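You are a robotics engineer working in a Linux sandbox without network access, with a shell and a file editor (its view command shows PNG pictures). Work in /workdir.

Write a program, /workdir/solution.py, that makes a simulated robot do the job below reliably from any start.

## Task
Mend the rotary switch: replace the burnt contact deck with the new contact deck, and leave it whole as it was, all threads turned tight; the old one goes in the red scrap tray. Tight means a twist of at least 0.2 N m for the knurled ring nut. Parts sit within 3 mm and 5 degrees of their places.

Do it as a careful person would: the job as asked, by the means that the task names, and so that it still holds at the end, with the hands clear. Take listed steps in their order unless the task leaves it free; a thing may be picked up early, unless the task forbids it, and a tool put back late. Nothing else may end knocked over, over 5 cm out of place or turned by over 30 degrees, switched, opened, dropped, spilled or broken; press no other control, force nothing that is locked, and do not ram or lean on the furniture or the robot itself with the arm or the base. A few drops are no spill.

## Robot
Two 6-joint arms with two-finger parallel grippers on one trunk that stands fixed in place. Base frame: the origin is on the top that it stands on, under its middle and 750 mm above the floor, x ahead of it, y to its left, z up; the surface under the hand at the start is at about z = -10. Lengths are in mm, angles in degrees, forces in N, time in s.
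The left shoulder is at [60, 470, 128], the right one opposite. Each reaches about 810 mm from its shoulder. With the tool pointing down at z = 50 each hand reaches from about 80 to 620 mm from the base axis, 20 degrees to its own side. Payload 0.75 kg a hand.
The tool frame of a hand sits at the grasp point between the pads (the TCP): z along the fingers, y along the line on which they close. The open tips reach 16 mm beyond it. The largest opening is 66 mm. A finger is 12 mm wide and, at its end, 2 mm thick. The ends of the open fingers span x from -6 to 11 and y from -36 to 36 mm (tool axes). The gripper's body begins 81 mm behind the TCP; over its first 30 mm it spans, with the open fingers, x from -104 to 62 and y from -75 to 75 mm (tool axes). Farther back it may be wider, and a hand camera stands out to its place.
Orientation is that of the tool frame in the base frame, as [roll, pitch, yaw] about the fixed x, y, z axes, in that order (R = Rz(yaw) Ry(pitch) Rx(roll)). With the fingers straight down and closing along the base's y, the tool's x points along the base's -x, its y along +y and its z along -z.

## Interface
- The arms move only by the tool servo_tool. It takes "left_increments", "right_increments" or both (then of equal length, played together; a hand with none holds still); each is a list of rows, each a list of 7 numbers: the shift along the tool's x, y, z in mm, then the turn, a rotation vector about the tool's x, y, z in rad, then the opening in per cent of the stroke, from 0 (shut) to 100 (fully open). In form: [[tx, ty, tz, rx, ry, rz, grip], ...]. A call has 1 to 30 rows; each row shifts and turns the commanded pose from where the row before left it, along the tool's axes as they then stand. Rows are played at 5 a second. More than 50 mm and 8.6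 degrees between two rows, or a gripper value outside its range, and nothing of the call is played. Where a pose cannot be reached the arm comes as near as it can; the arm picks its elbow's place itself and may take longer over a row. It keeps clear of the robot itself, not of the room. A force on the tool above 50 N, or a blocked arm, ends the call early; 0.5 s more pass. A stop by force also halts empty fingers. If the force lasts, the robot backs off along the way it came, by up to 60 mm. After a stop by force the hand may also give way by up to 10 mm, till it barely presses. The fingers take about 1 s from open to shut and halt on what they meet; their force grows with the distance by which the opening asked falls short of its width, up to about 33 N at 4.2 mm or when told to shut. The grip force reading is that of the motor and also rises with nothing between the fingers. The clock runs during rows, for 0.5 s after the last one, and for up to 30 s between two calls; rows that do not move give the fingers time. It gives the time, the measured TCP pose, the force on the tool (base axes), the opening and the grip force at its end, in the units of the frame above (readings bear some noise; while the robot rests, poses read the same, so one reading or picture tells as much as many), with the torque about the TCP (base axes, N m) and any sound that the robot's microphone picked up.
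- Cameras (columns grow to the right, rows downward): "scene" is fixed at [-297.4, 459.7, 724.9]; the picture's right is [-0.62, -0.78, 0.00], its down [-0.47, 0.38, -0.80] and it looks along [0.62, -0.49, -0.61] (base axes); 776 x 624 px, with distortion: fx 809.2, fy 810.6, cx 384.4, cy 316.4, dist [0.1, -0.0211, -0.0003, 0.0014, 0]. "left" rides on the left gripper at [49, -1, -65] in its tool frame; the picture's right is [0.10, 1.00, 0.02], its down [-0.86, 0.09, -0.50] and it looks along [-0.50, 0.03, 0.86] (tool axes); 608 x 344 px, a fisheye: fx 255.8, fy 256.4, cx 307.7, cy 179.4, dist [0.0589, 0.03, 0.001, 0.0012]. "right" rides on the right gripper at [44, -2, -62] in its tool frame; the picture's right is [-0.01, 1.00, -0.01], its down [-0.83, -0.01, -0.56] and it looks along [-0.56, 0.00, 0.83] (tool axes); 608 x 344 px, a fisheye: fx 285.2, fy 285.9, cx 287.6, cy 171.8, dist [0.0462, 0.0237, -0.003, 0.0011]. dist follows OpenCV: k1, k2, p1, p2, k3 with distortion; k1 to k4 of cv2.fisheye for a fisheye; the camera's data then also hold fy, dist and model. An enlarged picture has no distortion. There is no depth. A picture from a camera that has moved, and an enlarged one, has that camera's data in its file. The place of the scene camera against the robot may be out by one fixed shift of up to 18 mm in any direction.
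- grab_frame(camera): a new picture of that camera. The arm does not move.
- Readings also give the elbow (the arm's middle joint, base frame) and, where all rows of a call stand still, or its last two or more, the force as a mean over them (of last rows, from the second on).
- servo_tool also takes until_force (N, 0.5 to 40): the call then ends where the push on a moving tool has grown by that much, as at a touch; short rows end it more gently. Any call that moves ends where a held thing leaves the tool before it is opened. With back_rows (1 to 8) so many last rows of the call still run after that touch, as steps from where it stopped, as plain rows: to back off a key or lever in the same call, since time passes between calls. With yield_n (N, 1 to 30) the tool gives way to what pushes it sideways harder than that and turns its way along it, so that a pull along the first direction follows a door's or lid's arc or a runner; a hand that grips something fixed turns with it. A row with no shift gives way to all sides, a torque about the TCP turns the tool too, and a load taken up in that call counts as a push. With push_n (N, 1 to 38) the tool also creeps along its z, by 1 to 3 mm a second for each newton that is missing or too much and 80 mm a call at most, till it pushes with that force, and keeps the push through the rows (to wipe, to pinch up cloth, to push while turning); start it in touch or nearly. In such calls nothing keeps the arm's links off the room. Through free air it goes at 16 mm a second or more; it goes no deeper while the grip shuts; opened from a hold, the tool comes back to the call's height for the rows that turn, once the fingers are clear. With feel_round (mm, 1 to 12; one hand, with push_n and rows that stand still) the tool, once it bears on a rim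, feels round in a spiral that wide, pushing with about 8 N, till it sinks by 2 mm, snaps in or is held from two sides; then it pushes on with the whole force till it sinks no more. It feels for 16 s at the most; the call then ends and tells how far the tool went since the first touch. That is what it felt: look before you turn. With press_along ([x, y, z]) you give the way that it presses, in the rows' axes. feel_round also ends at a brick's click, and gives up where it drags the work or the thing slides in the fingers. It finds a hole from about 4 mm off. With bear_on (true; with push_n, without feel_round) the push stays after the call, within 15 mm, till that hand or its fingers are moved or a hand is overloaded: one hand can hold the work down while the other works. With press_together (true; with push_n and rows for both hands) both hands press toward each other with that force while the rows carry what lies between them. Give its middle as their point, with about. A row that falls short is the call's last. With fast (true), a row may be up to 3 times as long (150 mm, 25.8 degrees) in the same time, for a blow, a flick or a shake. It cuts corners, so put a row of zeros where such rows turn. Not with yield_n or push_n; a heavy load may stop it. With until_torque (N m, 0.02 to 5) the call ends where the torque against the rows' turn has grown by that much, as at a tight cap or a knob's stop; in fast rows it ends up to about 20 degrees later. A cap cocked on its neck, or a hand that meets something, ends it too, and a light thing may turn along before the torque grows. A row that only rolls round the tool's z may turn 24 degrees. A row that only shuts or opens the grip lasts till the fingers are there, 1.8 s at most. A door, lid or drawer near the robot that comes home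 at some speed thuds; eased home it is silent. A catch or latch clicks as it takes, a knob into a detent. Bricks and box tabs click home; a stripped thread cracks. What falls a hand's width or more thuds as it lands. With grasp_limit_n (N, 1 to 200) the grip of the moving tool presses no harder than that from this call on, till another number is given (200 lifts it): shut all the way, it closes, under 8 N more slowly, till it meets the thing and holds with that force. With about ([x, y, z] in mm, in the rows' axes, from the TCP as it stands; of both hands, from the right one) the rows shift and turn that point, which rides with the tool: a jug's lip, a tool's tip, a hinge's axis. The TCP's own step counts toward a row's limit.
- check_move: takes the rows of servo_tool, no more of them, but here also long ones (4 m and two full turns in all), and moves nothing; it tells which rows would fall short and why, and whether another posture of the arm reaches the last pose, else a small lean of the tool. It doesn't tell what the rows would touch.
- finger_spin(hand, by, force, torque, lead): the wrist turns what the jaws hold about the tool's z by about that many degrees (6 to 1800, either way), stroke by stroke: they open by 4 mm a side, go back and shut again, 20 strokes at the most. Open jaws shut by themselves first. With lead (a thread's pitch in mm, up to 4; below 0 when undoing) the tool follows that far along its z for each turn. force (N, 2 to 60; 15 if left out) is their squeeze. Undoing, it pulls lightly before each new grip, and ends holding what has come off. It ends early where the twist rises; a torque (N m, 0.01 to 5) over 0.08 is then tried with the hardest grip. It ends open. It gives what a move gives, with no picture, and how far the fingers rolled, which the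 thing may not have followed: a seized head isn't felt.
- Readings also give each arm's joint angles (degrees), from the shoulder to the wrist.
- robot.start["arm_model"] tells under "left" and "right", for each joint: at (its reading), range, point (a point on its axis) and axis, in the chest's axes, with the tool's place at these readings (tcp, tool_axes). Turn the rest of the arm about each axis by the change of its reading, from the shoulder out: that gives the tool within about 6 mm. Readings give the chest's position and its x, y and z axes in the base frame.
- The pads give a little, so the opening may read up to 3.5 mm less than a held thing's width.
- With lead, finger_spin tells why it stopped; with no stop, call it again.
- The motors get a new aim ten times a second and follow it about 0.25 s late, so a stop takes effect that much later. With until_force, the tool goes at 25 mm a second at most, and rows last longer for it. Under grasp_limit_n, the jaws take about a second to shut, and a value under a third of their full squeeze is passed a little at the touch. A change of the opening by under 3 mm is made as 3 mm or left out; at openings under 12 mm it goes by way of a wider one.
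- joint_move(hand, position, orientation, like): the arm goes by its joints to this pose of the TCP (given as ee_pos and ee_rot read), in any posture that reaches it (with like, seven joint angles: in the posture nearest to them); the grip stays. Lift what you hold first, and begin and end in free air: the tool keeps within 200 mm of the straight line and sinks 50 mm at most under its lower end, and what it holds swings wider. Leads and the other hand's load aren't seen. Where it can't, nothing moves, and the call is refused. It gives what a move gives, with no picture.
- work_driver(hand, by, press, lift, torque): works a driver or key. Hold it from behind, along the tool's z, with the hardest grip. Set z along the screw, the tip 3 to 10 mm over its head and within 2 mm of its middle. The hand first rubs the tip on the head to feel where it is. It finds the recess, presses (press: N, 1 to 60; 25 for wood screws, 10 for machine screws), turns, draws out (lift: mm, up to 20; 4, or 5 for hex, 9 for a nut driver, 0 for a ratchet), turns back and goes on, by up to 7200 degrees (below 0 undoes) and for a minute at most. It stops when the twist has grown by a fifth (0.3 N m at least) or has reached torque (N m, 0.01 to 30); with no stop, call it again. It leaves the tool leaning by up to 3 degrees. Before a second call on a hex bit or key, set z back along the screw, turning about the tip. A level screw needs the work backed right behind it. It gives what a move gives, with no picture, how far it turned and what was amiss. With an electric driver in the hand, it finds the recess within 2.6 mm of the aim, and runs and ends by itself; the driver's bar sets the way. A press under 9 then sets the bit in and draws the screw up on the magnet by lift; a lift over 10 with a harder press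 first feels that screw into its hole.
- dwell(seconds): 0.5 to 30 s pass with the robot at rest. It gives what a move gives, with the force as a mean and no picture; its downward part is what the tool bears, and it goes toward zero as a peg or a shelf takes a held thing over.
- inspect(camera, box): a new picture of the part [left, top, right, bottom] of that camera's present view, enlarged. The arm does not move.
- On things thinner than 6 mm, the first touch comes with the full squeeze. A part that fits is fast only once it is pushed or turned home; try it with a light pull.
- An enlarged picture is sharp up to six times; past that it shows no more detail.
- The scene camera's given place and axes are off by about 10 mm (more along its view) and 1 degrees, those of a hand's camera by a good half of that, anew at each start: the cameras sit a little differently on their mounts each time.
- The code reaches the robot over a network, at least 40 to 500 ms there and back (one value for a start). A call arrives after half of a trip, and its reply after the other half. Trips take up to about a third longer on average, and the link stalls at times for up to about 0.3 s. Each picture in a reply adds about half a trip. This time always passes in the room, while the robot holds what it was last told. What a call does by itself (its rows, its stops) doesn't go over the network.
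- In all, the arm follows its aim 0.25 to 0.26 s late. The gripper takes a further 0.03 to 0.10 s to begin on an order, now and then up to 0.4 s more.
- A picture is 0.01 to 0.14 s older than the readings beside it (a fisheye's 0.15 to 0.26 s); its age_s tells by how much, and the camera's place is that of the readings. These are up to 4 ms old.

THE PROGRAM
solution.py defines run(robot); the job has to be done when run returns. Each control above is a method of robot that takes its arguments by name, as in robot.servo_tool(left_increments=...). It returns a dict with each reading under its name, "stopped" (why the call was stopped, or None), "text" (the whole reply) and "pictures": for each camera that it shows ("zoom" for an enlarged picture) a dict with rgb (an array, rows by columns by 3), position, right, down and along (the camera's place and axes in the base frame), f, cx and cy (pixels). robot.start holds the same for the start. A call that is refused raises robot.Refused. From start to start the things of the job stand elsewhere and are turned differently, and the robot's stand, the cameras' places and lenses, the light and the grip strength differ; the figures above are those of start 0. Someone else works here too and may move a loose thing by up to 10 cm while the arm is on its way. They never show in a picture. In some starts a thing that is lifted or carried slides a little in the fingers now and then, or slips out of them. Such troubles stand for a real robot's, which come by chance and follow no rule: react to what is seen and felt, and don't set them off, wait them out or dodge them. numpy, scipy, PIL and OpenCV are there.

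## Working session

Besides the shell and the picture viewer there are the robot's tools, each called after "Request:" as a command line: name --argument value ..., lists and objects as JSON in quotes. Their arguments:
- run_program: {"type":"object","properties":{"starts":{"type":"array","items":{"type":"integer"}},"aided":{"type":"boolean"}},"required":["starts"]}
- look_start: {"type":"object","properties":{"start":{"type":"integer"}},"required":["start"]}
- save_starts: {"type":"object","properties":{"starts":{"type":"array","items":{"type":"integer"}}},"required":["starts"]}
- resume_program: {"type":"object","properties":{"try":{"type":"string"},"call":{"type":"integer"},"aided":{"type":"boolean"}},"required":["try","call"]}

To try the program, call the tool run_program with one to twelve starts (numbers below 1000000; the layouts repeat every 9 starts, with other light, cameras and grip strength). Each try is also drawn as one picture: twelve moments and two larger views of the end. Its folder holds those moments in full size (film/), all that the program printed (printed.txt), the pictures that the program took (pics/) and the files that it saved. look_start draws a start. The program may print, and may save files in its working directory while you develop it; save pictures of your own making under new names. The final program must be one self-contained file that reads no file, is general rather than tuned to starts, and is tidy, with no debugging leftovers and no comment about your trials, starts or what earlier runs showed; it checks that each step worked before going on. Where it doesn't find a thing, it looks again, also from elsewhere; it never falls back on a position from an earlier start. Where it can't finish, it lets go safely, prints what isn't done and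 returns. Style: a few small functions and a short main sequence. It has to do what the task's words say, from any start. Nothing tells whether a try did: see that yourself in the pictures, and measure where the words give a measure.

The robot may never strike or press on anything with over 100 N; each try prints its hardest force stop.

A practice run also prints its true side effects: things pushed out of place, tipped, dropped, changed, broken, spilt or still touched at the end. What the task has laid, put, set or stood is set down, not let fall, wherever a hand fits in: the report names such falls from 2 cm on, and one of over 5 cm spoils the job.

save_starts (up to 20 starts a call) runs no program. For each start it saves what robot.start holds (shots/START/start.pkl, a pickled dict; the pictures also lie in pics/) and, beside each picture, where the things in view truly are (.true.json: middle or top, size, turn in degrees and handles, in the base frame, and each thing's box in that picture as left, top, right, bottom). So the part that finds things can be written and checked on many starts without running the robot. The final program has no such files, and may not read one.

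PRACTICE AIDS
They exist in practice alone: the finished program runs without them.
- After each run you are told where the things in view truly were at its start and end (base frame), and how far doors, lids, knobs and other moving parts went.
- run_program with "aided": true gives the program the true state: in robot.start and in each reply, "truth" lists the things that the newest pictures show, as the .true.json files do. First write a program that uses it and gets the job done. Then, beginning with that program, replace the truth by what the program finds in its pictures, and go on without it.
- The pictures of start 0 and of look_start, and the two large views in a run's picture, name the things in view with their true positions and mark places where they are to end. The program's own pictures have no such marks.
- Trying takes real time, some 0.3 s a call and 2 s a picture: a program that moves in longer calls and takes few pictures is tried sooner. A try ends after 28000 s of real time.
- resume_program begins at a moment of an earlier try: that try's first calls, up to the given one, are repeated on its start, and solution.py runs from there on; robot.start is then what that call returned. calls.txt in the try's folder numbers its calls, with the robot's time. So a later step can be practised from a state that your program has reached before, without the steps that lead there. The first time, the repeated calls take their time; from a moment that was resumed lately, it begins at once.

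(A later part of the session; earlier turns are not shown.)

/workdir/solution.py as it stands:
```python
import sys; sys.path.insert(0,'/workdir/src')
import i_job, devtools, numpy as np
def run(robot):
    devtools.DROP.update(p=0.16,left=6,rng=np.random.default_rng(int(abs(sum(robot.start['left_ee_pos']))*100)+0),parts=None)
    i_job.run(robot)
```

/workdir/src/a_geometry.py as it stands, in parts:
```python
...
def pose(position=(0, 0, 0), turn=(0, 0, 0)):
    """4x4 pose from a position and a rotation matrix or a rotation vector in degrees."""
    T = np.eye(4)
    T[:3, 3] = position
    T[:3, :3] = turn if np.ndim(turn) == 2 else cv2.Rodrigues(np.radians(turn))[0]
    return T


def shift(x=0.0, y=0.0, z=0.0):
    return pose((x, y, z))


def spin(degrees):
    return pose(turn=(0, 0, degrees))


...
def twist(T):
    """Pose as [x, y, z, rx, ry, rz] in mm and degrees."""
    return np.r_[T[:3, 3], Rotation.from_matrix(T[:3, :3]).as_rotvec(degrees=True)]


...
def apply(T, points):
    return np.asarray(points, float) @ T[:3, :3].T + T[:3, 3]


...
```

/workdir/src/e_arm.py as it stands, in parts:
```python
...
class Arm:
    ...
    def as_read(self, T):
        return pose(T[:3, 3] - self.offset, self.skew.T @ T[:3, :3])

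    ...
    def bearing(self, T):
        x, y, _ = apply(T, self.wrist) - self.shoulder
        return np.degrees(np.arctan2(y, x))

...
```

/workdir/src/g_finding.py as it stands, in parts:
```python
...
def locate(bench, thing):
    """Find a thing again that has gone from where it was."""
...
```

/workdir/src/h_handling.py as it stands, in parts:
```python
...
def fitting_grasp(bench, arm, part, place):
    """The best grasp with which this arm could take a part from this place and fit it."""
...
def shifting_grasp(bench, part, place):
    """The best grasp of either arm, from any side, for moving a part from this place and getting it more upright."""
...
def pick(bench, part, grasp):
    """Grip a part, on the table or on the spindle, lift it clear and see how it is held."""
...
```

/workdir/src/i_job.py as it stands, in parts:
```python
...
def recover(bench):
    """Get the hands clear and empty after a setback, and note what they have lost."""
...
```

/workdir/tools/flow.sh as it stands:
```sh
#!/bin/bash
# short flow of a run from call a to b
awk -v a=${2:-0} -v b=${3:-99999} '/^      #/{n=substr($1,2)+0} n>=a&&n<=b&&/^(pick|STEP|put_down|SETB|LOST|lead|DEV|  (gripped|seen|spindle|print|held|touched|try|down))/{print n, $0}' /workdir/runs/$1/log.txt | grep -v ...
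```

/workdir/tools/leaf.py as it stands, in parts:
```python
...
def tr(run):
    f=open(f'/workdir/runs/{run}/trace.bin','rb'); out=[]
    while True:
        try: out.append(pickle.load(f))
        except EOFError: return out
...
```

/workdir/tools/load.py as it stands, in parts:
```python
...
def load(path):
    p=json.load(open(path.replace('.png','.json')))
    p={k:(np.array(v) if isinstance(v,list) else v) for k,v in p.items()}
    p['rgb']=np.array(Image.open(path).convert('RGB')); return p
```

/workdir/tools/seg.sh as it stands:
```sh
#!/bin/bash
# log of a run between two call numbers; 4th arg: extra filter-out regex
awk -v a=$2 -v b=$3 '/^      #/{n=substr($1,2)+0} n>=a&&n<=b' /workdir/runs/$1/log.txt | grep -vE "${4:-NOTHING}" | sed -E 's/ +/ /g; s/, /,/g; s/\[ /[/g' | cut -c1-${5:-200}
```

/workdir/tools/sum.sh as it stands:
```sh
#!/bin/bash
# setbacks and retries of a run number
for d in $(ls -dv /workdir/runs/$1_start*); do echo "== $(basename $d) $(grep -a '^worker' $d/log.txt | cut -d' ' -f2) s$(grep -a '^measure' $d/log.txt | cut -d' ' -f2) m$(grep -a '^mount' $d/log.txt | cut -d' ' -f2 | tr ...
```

```bash
cd /workdir/tools && python - <<'E'
from leaf import *
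b=pickle.load(open('/workdir/runs/048_start113/state_560.bin','rb')); arm=b.arms[0]
s=pickle.load(open('/workdir/shots/0/start.pkl','rb')); print(s['arm_model']['left']['range'])
print(arm.joints, twist(pose(arm.offset,arm.skew)))
def bend(self,T):
    (upper, fore), way = self.links, apply(T, self.wrist) - self.shoulder
    dip = np.arccos(min(1, (way @ way + fore ** 2 - upper ** 2) / (2 * norm(way) * fore))) - np.arcsin(way[2] / norm(way))
    x, y, z = (spin(self.bearing(T)) @ pose(turn=(0, 90 + np.degrees(dip), 0)))[:3, 2] @ T[:3, :3]
    return np.degrees(np.arccos(z))
print(bend(arm,arm.reading),bend(arm,arm.tool))
g=shifting_grasp(b,b.deck,b.deck.place); T=b.deck.place@g.pose; print(g.cost,g.arm.side,[ (bend(arm,T@shift(z=-d)),bend(arm,arm.as_read(T@shift(z=-d)))) for d in (0,25,50)])
for t in tr('048_start113'):
    if 545<t['n']<562 or t['n']%60==0: print(t['n'],t['side'],t['joints'],round(bend(b.arms[t['side']=='right'],t['reading']),1))
E
cd ..; tools/sum.sh 048 | cut -c1-130 | awk '/start117/,/start118/'; grep -a "out of reach" runs/048_start117/log.txt | cut -c1-400
```

```text
[[-175.0, 175.0], [-104.0, 70.0], [0.0, 0.0], [2.0, 178.0], [-175.0, 175.0], [-105.0, 126.0], [-175.0, 175.0]]
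[ 75.8  56.2  40.6   1.  125.1   2.5] [ 1.3  -0.03  6.01 -0.93  0.51 -0.77]
124.96309590983572 124.79126763130957
8.605366274273543 left [(np.float64(113.41399662171997), np.float64(113.63297119107948)), (np.float64(119.98089454984405), np.float64(120.22025707877259)), (np.float64(128.30929863897128), np.float64(128.61699496777))]
180 left [  58.9   25.3   82.    -0.3   73.6 -155.2] 73.6
360 left [ 73.2  44.2  63.   -0.2  72.8 -16.3] 72.7
420 left [ 59.1  22.8  74.   -0.3  83.9 -26.3] 83.9
480 left [ 59.3  22.8  74.2  -0.2  83.9 -26.3] 83.9
546 left [ 76.7  18.6 105.3  -1.1  56.6   3.5] 56.6
547 left [ 76.7  18.8 105.3  -1.1  56.4   3.5] 56.3
548 left [ 76.7  19.  105.5  -1.1  55.9   3.6] 55.9
549 left [ 76.7  19.2 105.6  -1.1  55.7   3.6] 55.6
550 left [ 76.7  19.5 105.6  -1.1  55.4   3.6] 55.4
551 left [ 76.7  19.7 105.8  -1.1  55.    3.6] 55.0
552 left [ 76.7  20.  105.8  -1.1  54.7   3.6] 54.7
553 left [ 76.7  20.  105.8  -1.1  54.6   3.5] 54.5
554 left [ 76.7  20.  105.8  -1.2  54.6   3.5] 54.5
555 left [ 76.7  20.  105.8  -1.4  54.6   3.7] 54.5
556 left [ 76.7  16.2 103.   -1.4  61.    3.7] 60.8
557 left [ 76.7  16.2 102.9  -1.4  61.    3.7] 61.0
558 left [76.5 10.8 90.9 -0.8 78.9  3. ] 78.8
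559 left [76.6 19.4 77.9 -1.1 82.9  3.1] 82.8
560 left [ 75.8  56.2  40.6   1.  125.1   2.5] 125.0
== 048_start117 left s1.03 m0.96 0.99   tight 0.65 0.04 0.36 tries 4 snap 24.1
#220 take_off ring nut | SETBACK the ring nut has slipped from the fingers
#220 take_off ring nut | LOST ring nut [ 304.19  105.75  154.74  -78.96 -161.72    0.12]
#245 take_off ring nut | SETBACK stopped in row 7 (left hand): the force on the tool passed its limit at 56 N (the readings are fr
#381 take_off scale plate | SETBACK the scale plate has slipped from the fingers
#381 take_off scale plate | LOST scale plate [ 302.97  105.34  121.18 -117.56 -135.46   -0.26]
#488 scrap burnt deck | SETBACK the burnt deck is not where it was
#531 scrap burnt deck | SETBACK the burnt deck has slipped from the fingers
#534 scrap burnt deck | LOST burnt deck [ 313.75 -184.96  164.71    5.2  -179.42    0.6 ]
#609 scrap burnt deck | SETBACK the burnt deck has slipped from the fingers
#612 scrap burnt deck | LOST burnt deck [ 159.35 -106.46   71.21  -14.    133.41   10.38]
#614 scrap burnt deck | SETBACK a pose is out of reach
#659 scrap burnt deck | SETBACK the burnt deck has slipped from the fingers
#662 scrap burnt deck | LOST burnt deck [ 149.45 -118.16  134.01   23.78 -177.94    1.71]
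#758 scrap burnt deck | SETBACK the burnt deck has slipped from the fingers
#761 scrap burnt deck | LOST burnt deck [ 294.25 -190.66  134.31    5.65 -178.91    0.93]
== 048_start118 left s0.99 m0.96 1.0  tries 2 snap 
      #614 r t887.7 n1 [155.6, -105.3, 62.2] [173.6, 46.4, -170.3] F [0.4, 3.0, 0.1] M [-0.05, 0.02, -0.02] w 65.9 right hand out of reach, approached as far as the arm can: row 1 (row 1: the arm can't take that pose from this posture; short by 0.0 mm and 3.0 degrees)
SETBACK a pose is out of reach
```

```bash
cd /workdir && tools/flow.sh 048_start117 214 262; tools/seg.sh 048_start117 236 250 "glide" 260; tools/sum.sh 048 | cut -c1-130 | awk '/start115/,/start117/'
```

```text
219 held ring nut 0.97 moved [1.5 0.9 -3.5 -0.6 0.6 0. ] in tool [0.0 0.0 17.0] w 27.4
219 put_down left ring nut [167.98 139.9 0.0 -0.2 0.0 -90. ] 0.24
219 DEV drop ring nut 3 4
220 SETBACK the ring nut has slipped from the fingers
220 STEP take_off ring nut
220 LOST ring nut [304.19 105.7 154.7 -78.9 -161.7 0.1]
233 spindle ring nut 0.8 [0.06 -0.8 8.0 0.2 0.0 0.1]
245 SETBACK stopped in row 7 (left hand): the force on the tool passed its limit at 56 N (the readings are from after the stop); the command
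245 STEP take_off ring nut
 #237 picture deck[193.0,-26.0,-2.0]-24.0/0 plat[300.0,106.0,60.0]-84.0/0 nut[300.0,106.0,76.0]-43.0/0 knob[249.0,237.0,3.0]-135.0/0 burnt[300.0,106.0,48.0]-82.0/0 tray[287.0,-186.0,1.0]-86.0/0
 switch 0.86 [-0.15 -0.26 -0.23 -0.02 -0.01 0.01]
 #238 l t350.5 n1 [302.2,108.5,131.4] [179.0,0.5,-173.0] F [-9.5,13.1,-2.8] M [0.11,-0.04,0.01] w 41.0
 #239 l t353.1 n10 [302.4,107.7,132.0] [-178.9,0.3,-31.0] F [-6.5,8.6,-1.4] M [0.25,0.13,0.0] w 41.0
 #240 l t355.3 n8 [304.0,106.0,80.7] [-178.8,0.0,-31.2] F [2.0,-1.7,5.5] M [0.19,0.23,0.0] w 41.0
 #241 l t356.3 n2 [301.7,108.2,80.6] [-178.8,0.3,-31.0] F [10.8,-14.8,-1.4] M [-0.11,-0.18,-0.04] w 41.0
 #242 l t357.3 n2 [303.2,106.6,83.4] [-179.0,-0.1,-31.0] F [-5.6,7.8,-5.3] M [-0.25,-0.12,0.05] w 41.0
 #243 l t358.3 n2 [302.7,107.7,80.8] [-178.9,-0.1,-31.0] F [5.6,-8.4,1.4] M [0.12,-0.09,-0.04] w 41.0
 #244 l t359.3 n1 [301.5,106.8,80.7] [-178.8,-0.1,-31.1] F [3.6,-5.1,-0.8] M [0.09,0.22,0.02] w 26.1
 #245 l t361.2 n14 [310.8,126.6,81.3] [-179.6,-3.9,72.9] F [1.4,-0.2,0.0] M [-0.18,-0.2,-0.02] w 0.0 stopped in row 7 (left hand): the force on the tool passed its limit at 56 N (the readings are from after the stop); the commanded pose is now the measured one
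SETBACK stopped in row 7 (left hand): the force on the tool passed its limit at 56 N (the readings are from after the stop); the commanded pose is now the measured one
STEP take_off ring nut
 #247 l t363.8 n1 [310.4,126.9,81.3] [-179.5,-3.9,72.9] F [-3.3,5.0,-2.1] M [-0.17,-0.21,-0.07] w 14.1
 #248 l t366.4 n10 [309.3,128.1,123.6] [-178.0,-5.2,72.9] F [1.0,0.0,-8.0] M [-0.19,-0.23,0.03] w 14.1
 #250 r t368.8 n1 [244.3,-270.6,207.5] [178.4,-0.1,166.0] F [-3.5,-2.5,-3.7] M [0.3,-0.14,-0.02] w 65.9
== 048_start115 left s1.0 m1.0 0.99   tight 0.44 0.04 0.36 tries 4 snap 15.6
#229 take_off ring nut | SETBACK the ring nut has slipped from the fingers
#229 take_off ring nut | LOST ring nut [ 329.37   20.54  118.61 -102.42 -147.42   -0.39]
#254 take_off ring nut | SETBACK stopped in row 7 (left hand): the held thing left the tool; the commanded pose is now the measure
#374 take_off scale plate | SETBACK stopped in row 1 (left hand): the force on the tool passed its limit at 50 N (the readings are
#408 take_off scale plate | SETBACK the scale plate has slipped from the fingers
#408 take_off scale plate | LOST scale plate [ 157.18  175.06  149.17 -109.19 -142.96   -1.02]
#457 scrap burnt deck | SETBACK the burnt deck has slipped from the fingers
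#460 scrap burnt deck | LOST burnt deck [ 393.68 -242.67  157.79  -21.45 -177.61    1.15]
#511 scrap burnt deck | SETBACK the burnt deck has slipped from the fingers
#514 scrap burnt deck | LOST burnt deck [ 243.48 -145.07  149.59  155.85  -89.72    0.25]
#715 scrap burnt deck | SETBACK the burnt deck has slipped from the fingers
#718 scrap burnt deck | LOST burnt deck [ 369.38 -236.87   54.39   23.77  178.13    0.22]
#896 put_on scale plate | SETBACK the scale plate has slipped from the fingers
#896 put_on scale plate | LOST scale plate [254.72  81.35 154.44 124.69 129.51  -0.05]
== 048_start116 left s1.0 m0.94 1.0   tight 0.44 0.03 0.36 tries 4 snap 18.0
#226 take_off ring nut | SETBACK the ring nut has slipped from the fingers
#226 take_off ring nut | LOST ring nut [ 291.7    84.05  149.31  -85.25 -158.24   -0.46]
#252 take_off ring nut | SETBACK stopped in row 7 (left hand): the held thing left the tool; the commanded pose is now the measure
#339 take_off ring nut | SETBACK the ring nut has slipped from the fingers
#339 take_off ring nut | LOST ring nut [293.87  82.46 151.78  85.42 158.15  -0.11]
#362 take_off ring nut | SETBACK stopped in row 7 (left hand): the held thing left the tool; the commanded pose is now the measure
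#495 take_off scale plate | SETBACK the scale plate has slipped from the fingers
#495 take_off scale plate | LOST scale plate [ 206.15  212.53  148.32  -90.25 -155.27   -0.66]
#534 scrap burnt deck | SETBACK the burnt deck has slipped from the fingers
#534 scrap burnt deck | LOST burnt deck [ 293.6    80.51  124.58 -122.99 -130.62   -0.69]
#567 scrap burnt deck | SETBACK stopped in row 7 (left hand): the held thing left the tool; the commanded pose is now the measured
#567 scrap burnt deck | LOST burnt deck [292.95  80.88 115.43 121.71 130.92   1.41]
#608 scrap burnt deck | SETBACK the burnt deck has slipped from the fingers
#608 scrap burnt deck | LOST burnt deck [167.99  45.12  38.26 126.34 126.19  -3.06]
#755 put_on scale plate | SETBACK the scale plate calls for another grasp
#867 put_on scale plate | SETBACK the fingers missed the scale plate
#873 put_on scale plate | SETBACK stopped in row 21 (right hand): the force on the tool passed its limit at 50 N (the readings are
#921 put_on scale plate | SETBACK the scale plate has slipped from the fingers
#924 put_on scale plate | LOST scale plate [179.29  76.39 160.04 -88.71 156.27  -0.2 ]
== 048_start117 left s1.03 m0.96 0.99   tight 0.65 0.04 0.36 tries 4 snap 24.1
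```

```bash
cd /workdir && for r in 117:214:300 115:222:310 116:220:420; do IFS=: read s a b <<< $r; echo == $s; tools/seg.sh 048_start$s $a $b "glide" 400 | grep -a "picture\|stroke\|stopped in\|heard\|spindle" | sed -E 's/picture.*(nut\[[^ ]*).*/\1/; s/\(the readings.*//; s/; the comm.*//' | cut -c1-190; done
```

```text
== 117
 #219 nut[300.0,106.0,99.0]-47.0/0
 #231 nut[300.0,106.0,76.0]-43.0/0
 #233 nut[300.0,106.0,76.0]-43.0/0
 spindle ring nut 0.8 [0.06 -0.85 8.07 0.27 0.01 0.11]
 #237 nut[300.0,106.0,76.0]-43.0/0
 #245 l t361.2 n14 [310.8,126.6,81.3] [-179.6,-3.9,72.9] F [1.4,-0.2,0.0] M [-0.18,-0.2,-0.02] w 0.0 stopped in row 7 (left hand): the force on the tool passed its limit at 56 N 
SETBACK stopped in row 7 (left hand): the force on the tool passed its limit at 56 N 
 #257 nut[300.0,106.0,76.0]-90.0/0
 stroke 0.03 25.8 [0.46 -1.1 91.92]
 stroke 0.02 25.4 [1.29 -0.91 92.02]
 stroke 0.04 26.6 [0.81 -1.45 92.42]
 stroke 0.03 26.9 [1.3 -0.81 92.52]
 stroke -0.03 27.4 [-0.56 -1.16 92.52]
 stroke 0.05 27.0 [0.77 -1.04 92.62]
 stroke -0.05 26.2 [0.64 -1.23 93.22]
== 115
 #240 nut[326.0,17.0,81.0]127.0/0
 #242 nut[326.0,17.0,81.0]127.0/0
 spindle ring nut 0.98 [-0.19 -0.39 6.28 0.03 -0.01 0.45]
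 #246 nut[326.0,17.0,81.0]127.0/0
 #254 l t367.6 n14 [345.2,35.9,88.1] [179.1,-3.0,99.2] F [3.9,-6.9,1.6] M [-0.01,0.09,0.04] w 0.0 stopped in row 7 (left hand): the held thing left the tool
SETBACK stopped in row 7 (left hand): the held thing left the tool
 #266 nut[326.0,17.0,81.0]62.0/0
 stroke -0.05 27.0 [-0.24 -0.97 92.23]
 stroke 0.01 27.0 [1.3 -0.5 91.53]
 stroke -0.0 27.4 [0.81 -0.59 91.93]
 stroke 0.03 26.6 [1.44 -0.68 91.23]
 stroke 0.03 25.6 [1.01 -0.55 89.23]
 stroke -0.04 25.2 [1.39 -0.39 90.53]
 stroke -0.02 25.2 [1.82 -1.13 94.43]
 stroke -0.05 25.9 [0.81 -1.2 91.93]
== 116
 #225 nut[292.0,84.0,100.0]-96.0/0
 #237 nut[292.0,84.0,76.0]-99.0/0
 #239 nut[292.0,84.0,76.0]-99.0/0
 spindle ring nut 0.74 [-0.4 -0.75 7.79 0.27 -0.01 -0.04]
 #243 nut[292.0,84.0,76.0]-99.0/0
 #252 l t424.1 n14 [308.8,99.6,84.3] [-180.0,-2.0,106.2] F [-1.5,2.8,-2.1] M [-0.3,-0.09,0.02] w 0.0 stopped in row 7 (left hand): the held thing left the tool
SETBACK stopped in row 7 (left hand): the held thing left the tool
 #264 nut[292.0,84.0,76.0]-169.0/0
 stroke 0.01 26.4 [-0.09 -0.95 89.55]
 stroke 0.04 26.4 [0.03 -0.66 92.55]
 stroke 0.0 26.4 [-0.47 -0.73 90.35]
 stroke 0.0 25.4 [-0.37 -0.73 90.45]
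 stroke -0.02 24.8 [-0.76 -0.51 89.95]
 stroke -0.02 24.8 [0.52 -0.79 93.55]
 stroke -0.07 25.4 [0.52 -0.89 92.05]
 stroke -0.02 26.4 [-0.87 -0.6 91.75]
 #309 nut[292.0,84.0,76.0]149.0/0
 #311 nut[292.0,84.0,76.0]149.0/0
 spindle ring nut 0.82 [-0.25 -0.76 7.95 0.27 -0.02 -0.06]
 #317 nut[292.0,84.0,76.0]149.0/0
 #320 nut[292.0,84.0,76.0]149.0/0
 #338 nut[292.0,83.0,100.0]147.0/0
 #350 nut[292.0,84.0,76.0]131.0/0
 #352 nut[292.0,84.0,76.0]131.0/0
 spindle ring nut 0.77 [0.05 -0.72 7.64 0.26 0.01 0.25]
 #356 nut[292.0,84.0,76.0]131.0/0
 #362 l t613.4 n14 [306.6,101.3,85.6] [179.6,-1.5,113.4] F [-1.6,1.3,-1.9] M [-0.26,-0.15,0.05] w 0.0 stopped in row 7 (left hand): the held thing left the tool
SETBACK stopped in row 7 (left hand): the held thing left the tool
 #374 nut[292.0,84.0,76.0]60.0/0
 stroke 0.03 26.4 [-0.12 -1.01 91.04]
 stroke -0.01 26.4 [0.1 -0.62 91.44]
 stroke 0.02 26.7 [0.69 -0.76 91.74]
 stroke -0.05 26.4 [0.49 -0.85 91.64]
 stroke 0.06 25.7 [0.7 -0.66 92.24]
 stroke 0.02 24.8 [1.21 -0.59 92.44]
 stroke 0.0 24.8 [1.49 -0.81 91.04]
 stroke -0.01 25.4 [0.9 -0.67 90.44]
 #418 nut[292.0,84.0,76.0]17.0/0
 #420 nut[292.0,84.0,76.0]17.0/0
 spindle ring nut 0.8 [0.04 -0.91 8.18 0.22 0.04 0.3 ]
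```

```bash
cd /workdir && cat tools/dev_resume.py; echo ----; cat tools/resume_body.py; tools/flow.sh 048_start115 335 400; tools/seg.sh 048_start115 366 377 "glide" 260
```

```text
"""solution.py stub for resume_program: finds the state_N.bin whose call has robot.start's time, and goes on from that STEP."""
import sys,glob,re; sys.path.insert(0,'/workdir/src')
import devtools
from i_job import *
def run(robot):
    t=robot.start['time']; found=None
    for f in sorted(glob.glob('/workdir/runs/*/state_*.bin')):
        d,n=f.split('/')[-2],int(f.split('_')[-1][:-4])
        try: lines=[l for l in open(f'/workdir/runs/{d}/calls.txt') if re.match(rf'\s*{n}\D',l)]
        except FileNotFoundError: continue
        if lines and re.search(rf'\b{t:.1f}\b',lines[0][:40]): found=found or (d,n)
    d,n=found; print('resuming',d,n)
    bench=devtools.restore(robot,d,n)
    last=0; step=None
    for l in open(f'/workdir/runs/{d}/log.txt'):
        if l.startswith('      #'): last=int(l.split()[0][1:])
        if last>n: break
        if l.startswith('STEP'): step=l.strip()[5:]
    steps = [(take_off, bench.knob), (take_off, bench.nut), (take_off, bench.plate), (scrap, bench.burnt),
             (put_on, bench.deck), (put_on, bench.plate), (screw_on, bench.nut), (put_on, bench.knob)]
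    i=[f'{s.__name__} {p.name}' for s,p in steps].index(step)
    exec(open('/workdir/tools/resume_body.py').read())
----
recover(bench)
persist(bench,*steps[i])
persist(bench,stand_down)
338 held ring nut 0.92 moved [1. 0.5 -1.4 -0.1 0.2 -0. ] in tool [-0.6 0.0 17.6] w 27.0
338 put_down left ring nut [312. 188. 0.01 -0.0 0.0 -90. ] 0.06
343 held ring nut 0.9 moved [-0.06 0.0 -0.1 0.1 0.3 0. ] in tool [-0.6 0.1 17.7] w 27.0
356 touched at [-0.98 -0.1 -2.3 0.0 -0.5 -0.0]
359 STEP take_off scale plate
359 pick left scale plate -0.0 0.0 0.3 [328.38 21.7 63.8 -0. -0. -99.6]
374 SETBACK stopped in row 1 (left hand): the force on the tool passed its limit at 50 N (the readings are from after the stop); the command
374 STEP take_off scale plate
380 pick left scale plate -0.0 0.0 0.3 [328.38 21.7 63.8 -0. -0. -99.6]
397 gripped 54.0 54.23 [-1.1 0.7 -2.6 -0.2 -0.1 0.2]
 #366 l t534.7 n3 [326.0,19.0,99.1] [-179.2,-1.6,82.9] F [2.0,-3.2,5.5] M [0.32,0.0,0.02] w 65.9
 #368 picture deck[119.0,-58.0,4.0]-100.0/0 plat[326.0,17.0,65.0]-100.0/0 nut[310.0,186.0,2.0]24.0/0 knob[237.0,136.0,9.0]-149.0/0 burnt[326.0,17.0,53.0]-100.0/0 tray[364.0,-238.0,8.0]-105.0/0
 switch 0.87 [-0.24 0.25 -0.19 0.02 0.01 -0.05]
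 #369 l t537.0 n2 [327.5,19.7,92.4] [-179.2,-1.6,82.8] F [-1.1,-0.8,4.9] M [0.27,0.09,0.06] w 65.9
 #370 l t537.8 n1 [327.5,19.7,92.2] [-179.1,-1.7,82.8] F [-1.1,0.3,4.6] M [0.31,0.08,0.03] w 65.9
 #371 l t539.0 n3 [328.2,18.4,78.9] [-179.0,-1.4,83.2] F [1.5,-4.2,5.6] M [0.31,0.05,-0.02] w 65.9
 #372 l t539.8 n1 [328.2,18.3,78.8] [-179.0,-1.3,83.2] F [1.3,-2.9,5.1] M [0.2,0.2,0.07] w 65.9
 #373 l t540.7 n1 [328.5,18.0,76.9] [-179.0,-1.3,83.2] F [1.4,-5.4,5.4] M [0.26,0.21,0.03] w 65.9
 creep [328.64 18.96 79.04] [1.4 -5.4 5.4] 5.3
 #374 l t542.3 n1 [327.8,18.2,75.5] [-179.1,-1.3,83.0] F [3.3,-5.7,1.3] M [-0.12,0.07,-0.01] w 54.0 stopped in row 1 (left hand): the force on the tool passed its limit at 50 N (the readings are from after the stop); the commanded pose is now the measured one
SETBACK stopped in row 1 (left hand): the force on the tool passed its limit at 50 N (the readings are from after the stop); the commanded pose is now the measured one
STEP take_off scale plate
 #376 l t545.0 n1 [327.6,18.1,75.5] [-179.0,-1.2,83.2] F [4.5,-5.8,1.8] M [0.01,0.07,-0.02] w 65.9
 #377 l t548.2 n13 [327.4,18.9,134.9] [-178.1,-2.4,83.2] F [-2.1,4.2,-7.0] M [-0.31,-0.09,-0.05] w 65.9
```

```bash
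cd /workdir && cp tools/dev_resume.py solution.py && cat > tools/resume_body.py <<'E'
recover(bench)
locate(bench,bench.nut)
pick(bench, bench.nut, fitting_grasp(bench, bench.worker, bench.nut, bench.nut.place))
E
tools/flow.sh 048_start116 735 925 "seen more|held|touched|print"; tools/seg.sh 048_start116 864 876 "glide" 250
```

```text
743 spindle new deck 0.8 [0.07 -0.1 0.5 0.1 -0.2 -0.2]
743 STEP put_on scale plate
749 pick left scale plate -0.0 0.0 0.46 [235.5 193.4 -0.2 0.1 0.5 -64.2]
755 seen scale plate 0.85 [-0.5 1.0 -0.0 0.2 -0.6 0.6]
755 SETBACK the scale plate calls for another grasp
755 STEP put_on scale plate
761 pick left scale plate 90.0 180.0 13.4 [236.21 194.3 7.5 -41.0 175.1 -0.1]
765 seen scale plate 0.85 [-0.2 0.0 -0.0 0.1 -0.0 90.0]
768 seen scale plate 0.86 [0.0 0.0 -0.0 0.0 -0.1 89.9]
779 gripped 53.0 53.77 [-2.1 3.3 -0.3 -0.2 0.2 -0.2]
782 put_down left scale plate [203.99 212. 7.9 23.0 178.3 -0.0] 179.83
800 pick left scale plate 90.0 135.0 8.88 [202.6 215.2 8.2 22.6 178.3 0.3]
806 seen scale plate 0.93 [-3.0 0.8 1.6 -1.7 -2.6 91.6]
812 seen scale plate 0.89 [1.2 0.2 -0.2 0.2 -0.2 89.8]
822 gripped 53.0 53.77 [-2.0 0.8 2.5 -0.5 -0.2 -0.2]
825 put_down left scale plate [205.91 215.4 26.9 -28.8 -111.1 110.8] 90.12
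843 pick right scale plate -90.0 62.0 2.96 [206.1 211.7 30.2 -30.1 -110.4 110.9]
851 seen scale plate 0.94 [-3.0 5.7 -1.1 -0.2 1.2 90.1]
855 seen scale plate 0.92 [-0.6 0.1 0. 0.1 0.1 90.0]
867 gripped 0.0 53.77 [-10.7 4.1 2.9 -0.3 -1.1 0.2]
867 SETBACK the fingers missed the scale plate
867 STEP put_on scale plate
873 SETBACK stopped in row 21 (right hand): the force on the tool passed its limit at 50 N (the readings are from after the stop); the comma
873 STEP put_on scale plate
879 pick right scale plate -90.0 62.0 2.99 [209.8 210.8 24.4 -31.3 -111.0 109.7 ]
885 seen scale plate 0.92 [-1.3 0.4 -0.4 0.2 0.0 90.0]
894 seen scale plate 0.92 [1.3 -0.5 0.4 -0.2 -0.0 89.9]
917 gripped 52.4 53.77 [-6.1 1.3 1.9 0.2 0.6 0.1]
920 put_down right scale plate [156.92 19.4 7.2 -14.1 -8.2 60. ] 15.57
920 DEV drop scale plate 6 12
921 SETBACK the scale plate has slipped from the fingers
921 STEP put_on scale plate
924 LOST scale plate [179.29 76.3 160.0 -88.7 156.2 -0.2 ]
 #864 r t1390.4 n2 [207.0,187.6,34.8] [179.9,27.0,-119.8] F [5.4,34.8,-1.0] M [-0.37,0.19,-0.02] w 65.7
 #865 r t1393.1 n9 [207.1,186.2,30.3] [-180.0,26.7,-119.7] F [0.7,9.4,5.0] M [-0.38,0.19,-0.04] w 65.7
 #866 r t1394.1 n1 [207.0,185.1,25.5] [-179.9,26.5,-119.7] F [2.0,9.8,3.7] M [-0.41,0.17,-0.06] w 65.7
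 creep [203.19 190.69 32.74] [2. 9.8 3.7] 4.95
 #867 r t1396.0 n1 [206.5,185.3,26.8] [180.0,26.1,-119.7] F [-5.4,-30.3,-0.9] M [0.38,-0.04,0.04] w 0.0
 gripped 0.0 53.77 [-10.72 4.12 2.99 -0.35 -1.1 0.26]
SETBACK the fingers missed the scale plate
STEP put_on scale plate
 #869 l t1398.8 n1 [250.5,270.8,213.8] [-179.3,-0.2,165.6] F [4.2,-3.8,-2.9] M [-0.13,-0.2,-0.03] w 66.0
 #870 l t1399.9 n1 [250.5,270.8,213.8] [-179.3,-0.2,165.6] F [2.6,-3.8,-3.5] M [-0.17,-0.18,-0.03] w 66.0
 #872 r t1404.1 n1 [206.2,184.1,21.3] [-179.9,25.9,-119.6] F [-1.6,-4.8,-1.4] M [0.14,-0.04,0.01] w 13.9
 #873 r t1409.3 n21 [201.5,166.4,83.6] [-178.2,21.4,-119.1] F [-1.5,-7.2,-0.3] M [-0.35,0.06,-0.05] w 13.9 stopped in row 21 (right hand): the force on the tool passed its limit at 50 N (the readings are from after the stop); the commanded pose is no
SETBACK stopped in row 21 (right hand): the force on the tool passed its limit at 50 N (the readings are from after the stop); the commanded pose is now the measured one
STEP put_on scale plate
 #875 l t1412.2 n1 [251.4,272.0,215.8] [-179.1,0.3,165.8] F [1.9,-3.6,3.5] M [0.28,0.15,0.02] w 66.0
 #876 l t1413.3 n1 [251.4,272.0,215.8] [-179.1,0.3,165.8] F [1.3,-3.0,3.3] M [0.33,0.14,0.02] w 66.0
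```

Request:
resume_program --try "048_start117" --call 220 --aided true

```text
start 117: the program ran to its end; ended at 370 s after 37 calls; force stops 0; side effects: wr nut is still touched; picture: runs/049_start117/film.png
truly, at the start (base frame, mm): new contact deck middle [193.0, -26.0, -2.0], turned -24.0 degrees; scale plate middle [300.0, 106.0, 60.0], turned -82.0 degrees; knurled ring nut middle [300.0, 106.0, 71.0], turned -3.0 degrees; pointer knob middle [301.0, 106.0, 90.0], turned -82.0 degrees; burnt contact deck middle [300.0, 106.0, 48.0], turned -82.0 degrees; red scrap tray top [287.0, -186.0, -6.0], turned -86.0 degrees; switch leaflet middle [494.0, 223.0, 114.0], turned -85.0 degrees; red scrap tray middle [287.0, -186.0, 1.0], turned -86.0 degrees
truly, at the end (base frame, mm): new contact deck middle [193.0, -26.0, -2.0], turned -24.0 degrees; scale plate middle [300.0, 106.0, 60.0], turned -84.0 degrees; knurled ring nut middle [301.0, 105.0, 100.0], turned -42.0 degrees; pointer knob middle [249.0, 237.0, 3.0], turned -135.0 degrees; burnt contact deck middle [300.0, 106.0, 48.0], turned -82.0 degrees; red scrap tray top [287.0, -186.0, -6.0], turned -86.0 degrees; switch leaflet middle [494.0, 223.0, 114.0], turned -85.0 degrees; red scrap tray middle [287.0, -186.0, 1.0], turned -86.0 degrees
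resuming 048_start117 220
```

```bash
cd /workdir && tools/sum.sh 048 | cut -c1-110 | awk '/start118/,0' | grep -v LOST; n=$(grep -an "SETBACK the ring nut calls" runs/048_start118/log.txt | tail -1); tools/flow.sh 048_start118 1040 1200 "held|touched|print" | head -70
```

```text
== 048_start118 left s0.99 m0.96 1.0  tries 2 snap 
#319 scrap burnt deck | SETBACK the burnt deck has slipped from the fingers
#496 put_on scale plate | SETBACK the scale plate has slipped from the fingers
#654 screw_on ring nut | SETBACK the ring nut has slipped from the fingers
#682 screw_on ring nut | SETBACK the ring nut calls for another grasp
#712 screw_on ring nut | SETBACK the ring nut has slipped from the fingers
#751 screw_on ring nut | SETBACK the ring nut has slipped from the fingers
#845 screw_on ring nut | SETBACK the ring nut has slipped from the fingers
#1011 screw_on ring nut | SETBACK the ring nut calls for another grasp
#1025 screw_on ring nut | SETBACK the ring nut is not where it was
#1080 screw_on ring nut | SETBACK the ring nut is not where it was
#1135 screw_on ring nut | SETBACK the ring nut is not where it was
#1190 screw_on ring nut | SETBACK the ring nut is not where it was
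== 048_start119 right s1.01 m0.99 0.99   tight 0.46 0.06 0.36 tries 4 snap 24.0
#226 take_off ring nut | SETBACK the ring nut has slipped from the fingers
#266 take_off scale plate | SETBACK the scale plate has slipped from the fingers
#344 scrap burnt deck | SETBACK the burnt deck has slipped from the fingers
#381 scrap burnt deck | SETBACK the burnt deck has slipped from the fingers
#468 scrap burnt deck | SETBACK the burnt deck has slipped from the fingers
#562 scrap burnt deck | SETBACK the burnt deck has slipped from the fingers
#817 screw_on ring nut | SETBACK the ring nut calls for another grasp
#885 screw_on ring nut | SETBACK the ring nut is not where it was
#914 screw_on ring nut | SETBACK the ring nut is not where it was
1045 lead ring nut [272. 208. 0.] left 0.17
1050 seen ring nut 0.18 [6.0 2.8 -3.0 0.1 -0.0 89.9]
1050 seen more (0,) 0.19 [278.0 210.8 -3.0] 0.15
1050 seen more (20, 45) 0.18 [278.0 210.8 -3.0] 0.15
1050 lead ring nut [336.34 91.0 6. ] left 0.62
1055 seen ring nut -0.22 [-27.0 -30.8 0.5 -0. -0. 90. ]
1055 seen more (0,) 0.23 [330.8 131.7 19.4] 89.58
1055 seen more (20, 45) 0.15 [330.8 131.7 19.4] 89.58
1055 lead ring nut [246.79 82.0 6. ] left 0.38
1060 seen ring nut -0.42 [24.4 32.5 0.4 -0.0 -0.0 180. ]
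1060 seen more (0,) 0.27 [245.9 69.8 19.6] 89.59
1060 seen more (20, 45) 0.26 [245.9 69.8 19.6] 89.59
1060 lead ring nut [296.36 38.7 6. ] left 0.99
1065 seen ring nut -0.4 [5.36 22.8 0.1 -0.0 0.0 89.9]
1065 seen more (0,) -0.14 [289.8 37.8 19.1] 89.99
1065 seen more (20, 45) 0.36 [289.1 37.4 15.0] 69.56
1065 lead ring nut [286.77 134.2 6. ] left 0.16
1070 seen ring nut -0.23 [-7.7 -21.8 0.3 -0. 0.0 -179.7]
1070 seen more (0,) 0.24 [281.1 140.6 19.2] 90.0
1070 seen more (20, 45) 0.43 [283.3 136.3 14.9] 66.11
1070 lead ring nut [291.56 86.5 71.3] left 0.32
1075 seen ring nut -0.03 [0.9 -0.0 0.7 -0.0 -0.0 0.0]
1075 seen more (0,) 0.58 [282.3 80.5 84.4] 87.21
1075 seen more (20, 45) 0.48 [282.3 80.5 84.4] 87.21
1075 pick left ring nut -0.0 45.0 3.26 [282.3 80.5 84.4 -78.8 -58.7 -82.4]
1080 seen ring nut -0.33 [0.7 -13.9 -20.4 -0.7 -0. -0.0]
1080 seen more (0,) 0.43 [299.3 105.9 85.2] 89.97
1080 seen more (20, 45) 0.05 [299.3 105.9 85.2] 89.97
1080 SETBACK the ring nut is not where it was
1080 STEP screw_on ring nut
1094 spindle ring nut 0.25 [-0.3 0.3 12.5 -0.0 -0.0 -0.2]
1094 spindle ring nut 0.25 [-0.3 0.3 12.5 -0.0 -0.0 -0.2]
1094 lead ring nut [291.56 86.5 0. ] left 0.32
1100 lead ring nut [272. 208. 0.] left 0.17
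1105 seen ring nut 0.21 [6.0 3.1 -2.7 0.0 -0.2 180. ]
1105 seen more (0,) 0.21 [278.0 211.1 -2.7] 0.14
1105 seen more (20, 45) 0.2 [278.07 211.1 -2.7] 0.14
1105 lead ring nut [336.34 91.0 6. ] left 0.62
1110 seen ring nut -0.21 [-26.9 -30.7 0.8 -0.0 0.0 -90. ]
1110 seen more (0,) 0.29 [331.2 132.8 19.1] 91.35
1110 seen more (20, 45) 0.07 [331.2 132.8 19.1] 91.35
1110 lead ring nut [246.79 82.0 6. ] left 0.38
1115 seen ring nut -0.31 [25.0 32.4 0.2 0.0 -0.0 -0. ]
1115 seen more (0,) 0.28 [246.9 70.0 19.2] 90.43
1115 seen more (20, 45) 0.32 [278.4 82.5 16.9] 58.35
1115 lead ring nut [296.36 38.7 6. ] left 0.99
1120 seen ring nut -0.41 [5.5 22.7 0.5 -0. 0.0 89.9]
1120 seen more (0,) -0.17 [291.4 38.2 19.2] 90.02
1120 seen more (20, 45) 0.32 [292.4 37.7 14.8] 69.5
1120 lead ring nut [286.77 134.2 6. ] left 0.16
1125 seen ring nut -0.37 [-8.8 -16.5 -0.1 -0.0 0. 0. ]
1125 seen more (0,) 0.28 [290.0 141.3 19.1] 90.0
1125 seen more (20, 45) 0.43 [288.4 136.8 14.8] 66.69
1125 lead ring nut [291.56 86.5 71.3] left 0.32
1130 seen ring nut -0.04 [1.1 0.1 1.3 -0.0 -0.0 90.1]
1130 seen more (0,) 0.59 [282.1 80.4 83.8] 89.1
1130 seen more (20, 45) 0.44 [282.1 80.4 83.8] 89.1
1130 pick left ring nut 90.0 45.0 3.38 [282.1 80.4 83.8 19.1 116.2 118.1]
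1135 seen ring nut -0.37 [12.1 1.0 -21.4 -2.7 0.0 179.9]
1135 seen more (0,) 0.19 [303.9 93.2 83.1] 91.74
1135 seen more (20, 45) 0.33 [290.6 66.9 76.6] 52.54
1135 SETBACK the ring nut is not where it was
1135 STEP screw_on ring nut
1149 spindle ring nut 0.23 [-0.3 0.4 12.9 -0.0 -0.0 -0.2]
1149 spindle ring nut 0.23 [-0.3 0.4 12.9 -0.0 -0.0 -0.2]
1149 lead ring nut [291.56 86.5 0. ] left 0.32
1155 lead ring nut [268. 208. 0.] left 0.16
1160 seen ring nut 0.19 [9.7 3.0 -2.9 0.1 -0.2 179.9]
1160 seen more (0,) 0.22 [277.7 210.6 9.2] 178.67
1160 seen more (20, 45) 0.4 [276.6 212.73 14.5] 130.98
```

```bash
cd /workdir && tools/flow.sh 048_start118 838 1046 "held|touched|print|seen more|seen ring nut -" | cut -c1-110; tools/seg.sh 048_start118 838 1200 "glide" 400 | grep -a "picture" | grep -ao "#[0-9]* \|nut\[[^ ]*" | tr -d '\n' | sed 's/#/\n#/g' | grep nut | tr '\n' ' '; echo; tools/flow.sh 048_start119 790 960 "held|touched|print|seen more \(20|seen ring nut -" | cut -c1-110;  tools/seg.sh 048_start119 790 960 "glide" 400 | grep -a "picture" | grep -ao "#[0-9]* \|nut\[[^ ]*" | tr -d '\n' | sed 's/#/\n#/g' | grep nut | tr '\n' ' '
```

```text
840 gripped 24.7 26.42 [-2.8 0.4 2.3 -0.2 -0.1 0.0]
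843 put_down left ring nut [174.94 186.6 13.4 61.8 80.4 79.9] 90.4
844 DEV drop ring nut 0 2
845 SETBACK the ring nut has slipped from the fingers
845 STEP screw_on ring nut
845 LOST ring nut [172.53 184.4 148.0 -23.1 178.0 0.6]
851 lead ring nut [172.53 184.4 0. ] left 0.17
857 lead ring nut [285.6 225.17 -2.5] left 0.23
862 lead ring nut [286.77 134.2 6. ] left 0.16
867 lead ring nut [246.79 82.0 6. ] left 0.38
899 lead ring nut [268. 164. 0.] left 0.1
904 seen ring nut 0.4 [9.09 46.7 -4.1 0.0 0.1 -89.8]
904 lead ring nut [272. 204. 0.] left 0.17
909 seen ring nut 0.22 [5.8 6.9 -3.1 -0.0 0.2 -179.9]
909 lead ring nut [304. 240. 0.] left 0.29
914 lead ring nut [296. 320. 0.] left 0.34
919 lead ring nut [344. 272. 0.] left 0.39
924 lead ring nut [160. 388. 0.] left 82.06
924 lead ring nut [56. 388. 0.] left 129.3
924 lead ring nut [16. 364. 0.] left 94.8
963 lead ring nut [272. 204. 0.] left 0.17
968 seen ring nut 0.16 [5.9 6.9 -3.4 0.0 0.1 -89.9]
968 lead ring nut [308. 232. 0.] left 0.3
973 lead ring nut [316. 272. 0.] left 0.34
978 lead ring nut [304. 304. 0.] left 0.34
983 lead ring nut [156. 368. 0.] left 70.89
983 lead ring nut [120. 364. 0.] left 89.48
983 lead ring nut [76. 368. 0.] left 108.38
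983 lead ring nut [24. 392. 0.] left 123.75
983 lead ring nut [285.6 225.17 -2.5] left 0.23
988 lead ring nut [286.77 134.2 6. ] left 0.16
993 lead ring nut [246.79 82.0 6. ] left 0.38
998 lead ring nut [291.56 86.5 71.3] left 0.32
1003 pick right ring nut 90.0 62.0 3.16 [285.6 93.8 84.1 89.8 -3.0 -3.6]
1011 SETBACK the ring nut calls for another grasp
1011 STEP screw_on ring nut
1017 pick left ring nut -90.0 62.0 3.24 [280.2 72.4 85.7 72.1 65.1 64.0]
1025 SETBACK the ring nut is not where it was
1025 STEP screw_on ring nut
1039 spindle ring nut 0.2 [-0.26 0.2 14.5 -0.0 -0.0 -0.0]
1039 spindle ring nut 0.2 [-0.26 0.2 14.5 -0.0 -0.0 -0.0]
1039 lead ring nut [291.56 86.5 0. ] left 0.32
1045 lead ring nut [272. 208. 0.] left 0.17
#843 nut[185.0,194.0,19.0]-10.0/180 
796 down [-0.2 -0.18 64.2 -0.0 0.0 0.1] 64.4 [3.3 4.7 14.1]
807 spindle scale plate 0.93 [0.0 0.1 -0.2 0.4 0.0 0.0]
807 STEP screw_on ring nut
811 pick right ring nut -120.0 0.0 0.22 [191.8 -151.1 -3.3 0.1 0.1 179.9]
817 seen ring nut 0.73 [0.9 -0.5 -0.4 0.2 0.2 89.7]
817 seen more (0,) 0.77 [190.8 -150.3 9.2] 178.37
817 SETBACK the ring nut calls for another grasp
817 STEP screw_on ring nut
823 pick right ring nut -60.0 135.0 9.6 [190.83 -150.3 9.2 164.1 -73.5 2.5]
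829 seen ring nut 0.83 [0.4 -5.9 -3.9 0.3 -2.1 89.8]
829 seen more (0,) 0.83 [195.4 -146.6 13.2] 177.82
835 seen ring nut 0.77 [0.4 1.9 0.6 0.7 -0.4 -0.0]
835 seen more (0,) 0.78 [194.3 -148.2 12.4] 177.12
851 gripped 25.4 27.31 [-3.9 2.5 1.1 -0.7 -0.5 -0.2]
854 put_down right ring nut [161.19 -122.6 13.7 93.6 -38.8 -80.0] 90.29
871 pick right ring nut -60.0 45.0 3.13 [161.9 -119.5 16.3 94.4 -38.4 -79.9]
877 seen ring nut 0.58 [-2.0 -5.9 -11.6 1.1 -1.2 -0. ]
877 seen more (0,) 0.59 [171.9 -111.8 12.4] 91.12
885 seen ring nut 0.54 [2.4 -3.0 1.1 2.8 -1.4 179.9]
885 seen more (0,) 0.54 [171.1 -112.6 8.5] 92.83
885 SETBACK the ring nut is not where it was
885 STEP screw_on ring nut
891 lead ring nut [171.96 -111.8 0. ] right 0.23
897 lead ring nut [168. -116. 0.] right 0.23
901 seen ring nut 0.33 [-8.7 -4.7 0. -0. 0. -0.7]
901 seen more (0,) 0.66 [167.3 -117.4 13.3] 90.94
901 pick right ring nut -90.0 45.0 3.12 [167.3 -117.4 13.3 75.4 -60.7 -59.6]
906 seen ring nut 0.57 [-4.1 -2.7 -5.8 1.5 1.2 90.1]
906 seen more (0,) 0.56 [172.2 -112.1 10.6] 91.12
914 seen ring nut 0.54 [0.8 -1.5 1.8 -0.0 -0.1 90.1]
914 seen more (0,) 0.54 [170.7 -113.3 9.0] 91.16
914 SETBACK the ring nut is not where it was
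914 STEP screw_on ring nut
920 lead ring nut [172.23 -112.1 0. ] right 0.23
926 lead ring nut [168. -116. 0.] right 0.23
930 seen ring nut 0.3 [-9.45 -8.4 0.0 0.0 0. -179.9]
930 seen more (0,) 0.64 [167.4 -117.5 13.2 ] 90.98
930 pick right ring nut -90.0 45.0 3.12 [167.4 -117.5 13.2 75.4 -60.7 -59.5]
935 seen ring nut 0.58 [-4.2 -1.8 -5.4 0.2 1.3 0.0]
935 seen more (0,) 0.59 [171.9 -112.2 11.4] 91.23
941 seen ring nut 0.57 [1.6 -1.0 1.5 -0.1 0.1 -179.8]
941 seen more (0,) 0.58 [170.8 -114.1 10.3] 91.31
957 gripped 25.4 27.1 [-1.46 2.3 -0.5 -0.4 -0.5 -0.2]
960 put_down right ring nut [156.02 -124. 0.0 0.2 -0.1 -105.0] 0.22
#805 nut[186.0,-147.0,-4.0]-59.0/180 #807 nut[186.0,-147.0,-4.0]-59.0/180 #811 nut[186.0,-147.0,-4.0]-59.0/180 #817 nut[186.0,-147.0,-4.0]-59.0/180 #829 nut[186.0,-147.0,-4.0]-59.0/180 #835 nut[186.0,-147.0,-4.0]-59.0/180 #854 nut[185.0,-142.0,18.0]-56.0/179 #859 nut[155.0,-116.0,28.0]-77.0/90 #877 nut[155.0,-115.0,4.0]-77.0/90 #885 nut[155.0,-115.0,4.0]-77.0/90 #897 nut[155.0,-115.0,4.0]-77.0/90 #901 nut[155.0,-115.0,4.0]-77.0/90 #906 nut[155.0,-115.0,4.0]-77.0/90 #914 nut[155.0,-115.0,4.0]-77.0/90 #926 nut[155.0,-115.0,4.0]-77.0/90 #930 nut[155.0,-115.0,4.0]-77.0/90 #935 nut[155.0,-115.0,4.0]-77.0/90 #941 nut[155.0,-115.0,4.0]-77.0/90 #960 nut[154.0,-110.0,25.0]-74.0/90 
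```

```bash
cd /workdir && tools/sum.sh 048 | cut -c1-110 | awk '/start114/,/start115/' | grep LOST; a=$(tools/sum.sh 048 | awk '/start114/,/start115/' | grep LOST | tail -1 | cut -c2-4); tools/flow.sh 048_start114 $((a-8)) $((a+70)) "held|touched|print" | cut -c1-110 | head -40; tools/seg.sh 048_start114 $a $((a+60)) "glide" 400 | grep -a "picture" | grep -ao "#[0-9]* \|burnt\[[^ ]*" | tr -d '\n' | sed 's/#/\n#/g' | grep burnt | tr '\n' ' '; echo; tools/flow.sh 048_start111 90 160 | cut -c1-120
```

```text
#123 take_off knob | LOST knob [ 312.05   11.05  149.7   -17.57 -179.02   -0.42]
#155 take_off knob | LOST knob [ 311.1    12.16  150.48  -23.04 -178.49   -0.18]
#440 scrap burnt deck | LOST burnt deck [ 308.88   14.15  124.3  -178.81   17.3    -0.09]
#483 scrap burnt deck | LOST burnt deck [172.24   6.14  47.68  22.96 178.32   0.29]
#521 scrap burnt deck | LOST burnt deck [ 445.08 -289.15  170.3   -58.76 -169.96   -0.06]
#626 scrap burnt deck | LOST burnt deck [ 446.88 -287.75  170.9   -58.59 -169.92   -0.1 ]
622 DEV drop burnt deck 6 9
623 SETBACK the burnt deck has slipped from the fingers
623 STEP scrap burnt deck
626 LOST burnt deck [446.88 -287.7 170.9 -58.5 -169.9 -0.1 ]
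629 lead burnt deck [446.88 -287.7 0. ] right 0.48
634 lead burnt deck [464. -328. 0.] right 0.5
639 seen burnt deck -0.31 [46.9 45.4 -0.0 -0.0 -0.1 -128.1]
639 seen more (0,) -0.31 [510.9 -282.5 -0.0] 0.09
639 seen more (20, 45) 0.03 [512.5 -298.2 23.7] 47.34
639 lead burnt deck [500. -284. 0.] right 0.88
644 seen burnt deck -0.39 [7.5 2.7 0.0 0.0 0. -147.5 ]
644 seen more (0,) -0.1 [507.66 -283.5 24.5] 88.46
644 seen more (20, 45) 0.15 [510.5 -288.4 18.3] 54.9
644 lead burnt deck [420. -164. 0.] right 6.51
649 seen burnt deck 0.15 [8.1 11.1 0.7 0.0 0. 171.1]
649 seen more (0,) 0.3 [439.08 -140.0 21.5] 90.21
649 seen more (20, 45) 0.37 [365.6 -112.5 23.4] 114.95
649 lead burnt deck [428.36 -272.2 0.6] right 0.45
654 seen burnt deck 0.03 [-11.3 -2.9 0.2 -0. -0. 92.5]
654 seen more (0,) -0.11 [417.0 -275.1 0.8] 0.0
654 seen more (20, 45) 0.12 [378.4 -242.9 27.1] 130.82
681 lead burnt deck [492. -204. 0.] right 4.73
686 seen burnt deck -0.65 [0.2 -1.5 -0.1 0.0 0.0 -129.2]
686 seen more (0,) -0.51 [491.3 -204.8 14.5] 179.88
686 seen more (20, 45) 0.04 [507.1 -192.5 21.3] 158.89
686 lead burnt deck [468. -180. 0.] right 5.76
692 seen burnt deck -0.52 [-22.6 -29.6 -0.4 0.0 -0.0 5.9]
692 seen more (0,) 0.46 [418.5 -222.2 24.3 ] 91.34
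692 seen more (20, 45) -0.06 [418.5 -222.2 24.3 ] 91.34
692 lead burnt deck [392. -400. 0.] right 0.48
#634 burnt[430.0,-224.0,31.0]54.0/90 #639 burnt[430.0,-224.0,31.0]54.0/90 #644 burnt[430.0,-224.0,31.0]54.0/90 #649 burnt[430.0,-224.0,31.0]54.0/90 #654 burnt[430.0,-224.0,31.0]54.0/90 #660 burnt[430.0,-224.0,31.0]54.0/90 #663 burnt[430.0,-224.0,31.0]54.0/90 #666 burnt[430.0,-224.0,31.0]54.0/90 #669 burnt[430.0,-224.0,31.0]54.0/90 #672 burnt[430.0,-224.0,31.0]54.0/90 #675 burnt[430.0,-224.0,31.0]54.0/90 #678 burnt[430.0,-224.0,31.0]54.0/90 #681 burnt[430.0,-224.0,31.0]54.0/90 #686 burnt[430.0,-224.0,31.0]54.0/90 
95 STEP take_off knob
95 pick right knob -90.0 0.0 3.32 [301.2 36.2 84.6 -0. -0. -101.6]
113 gripped 19.1 12.71 [-0.0 -0.1 -4.0 0.0 0.0 0.0]
113 SETBACK the fingers missed the knob
113 STEP take_off knob
119 pick right knob 90.0 0.0 0.57 [301.2 36.2 84.6 -0. -0. -101.6]
134 gripped 19.1 12.71 [-0.0 0.0 -4.1 -0.5 -0.0 -0.0]
134 SETBACK the fingers missed the knob
134 STEP take_off knob
140 pick right knob -90.0 0.0 3.29 [301.2 36.2 84.6 -0. -0. -101.6]
```

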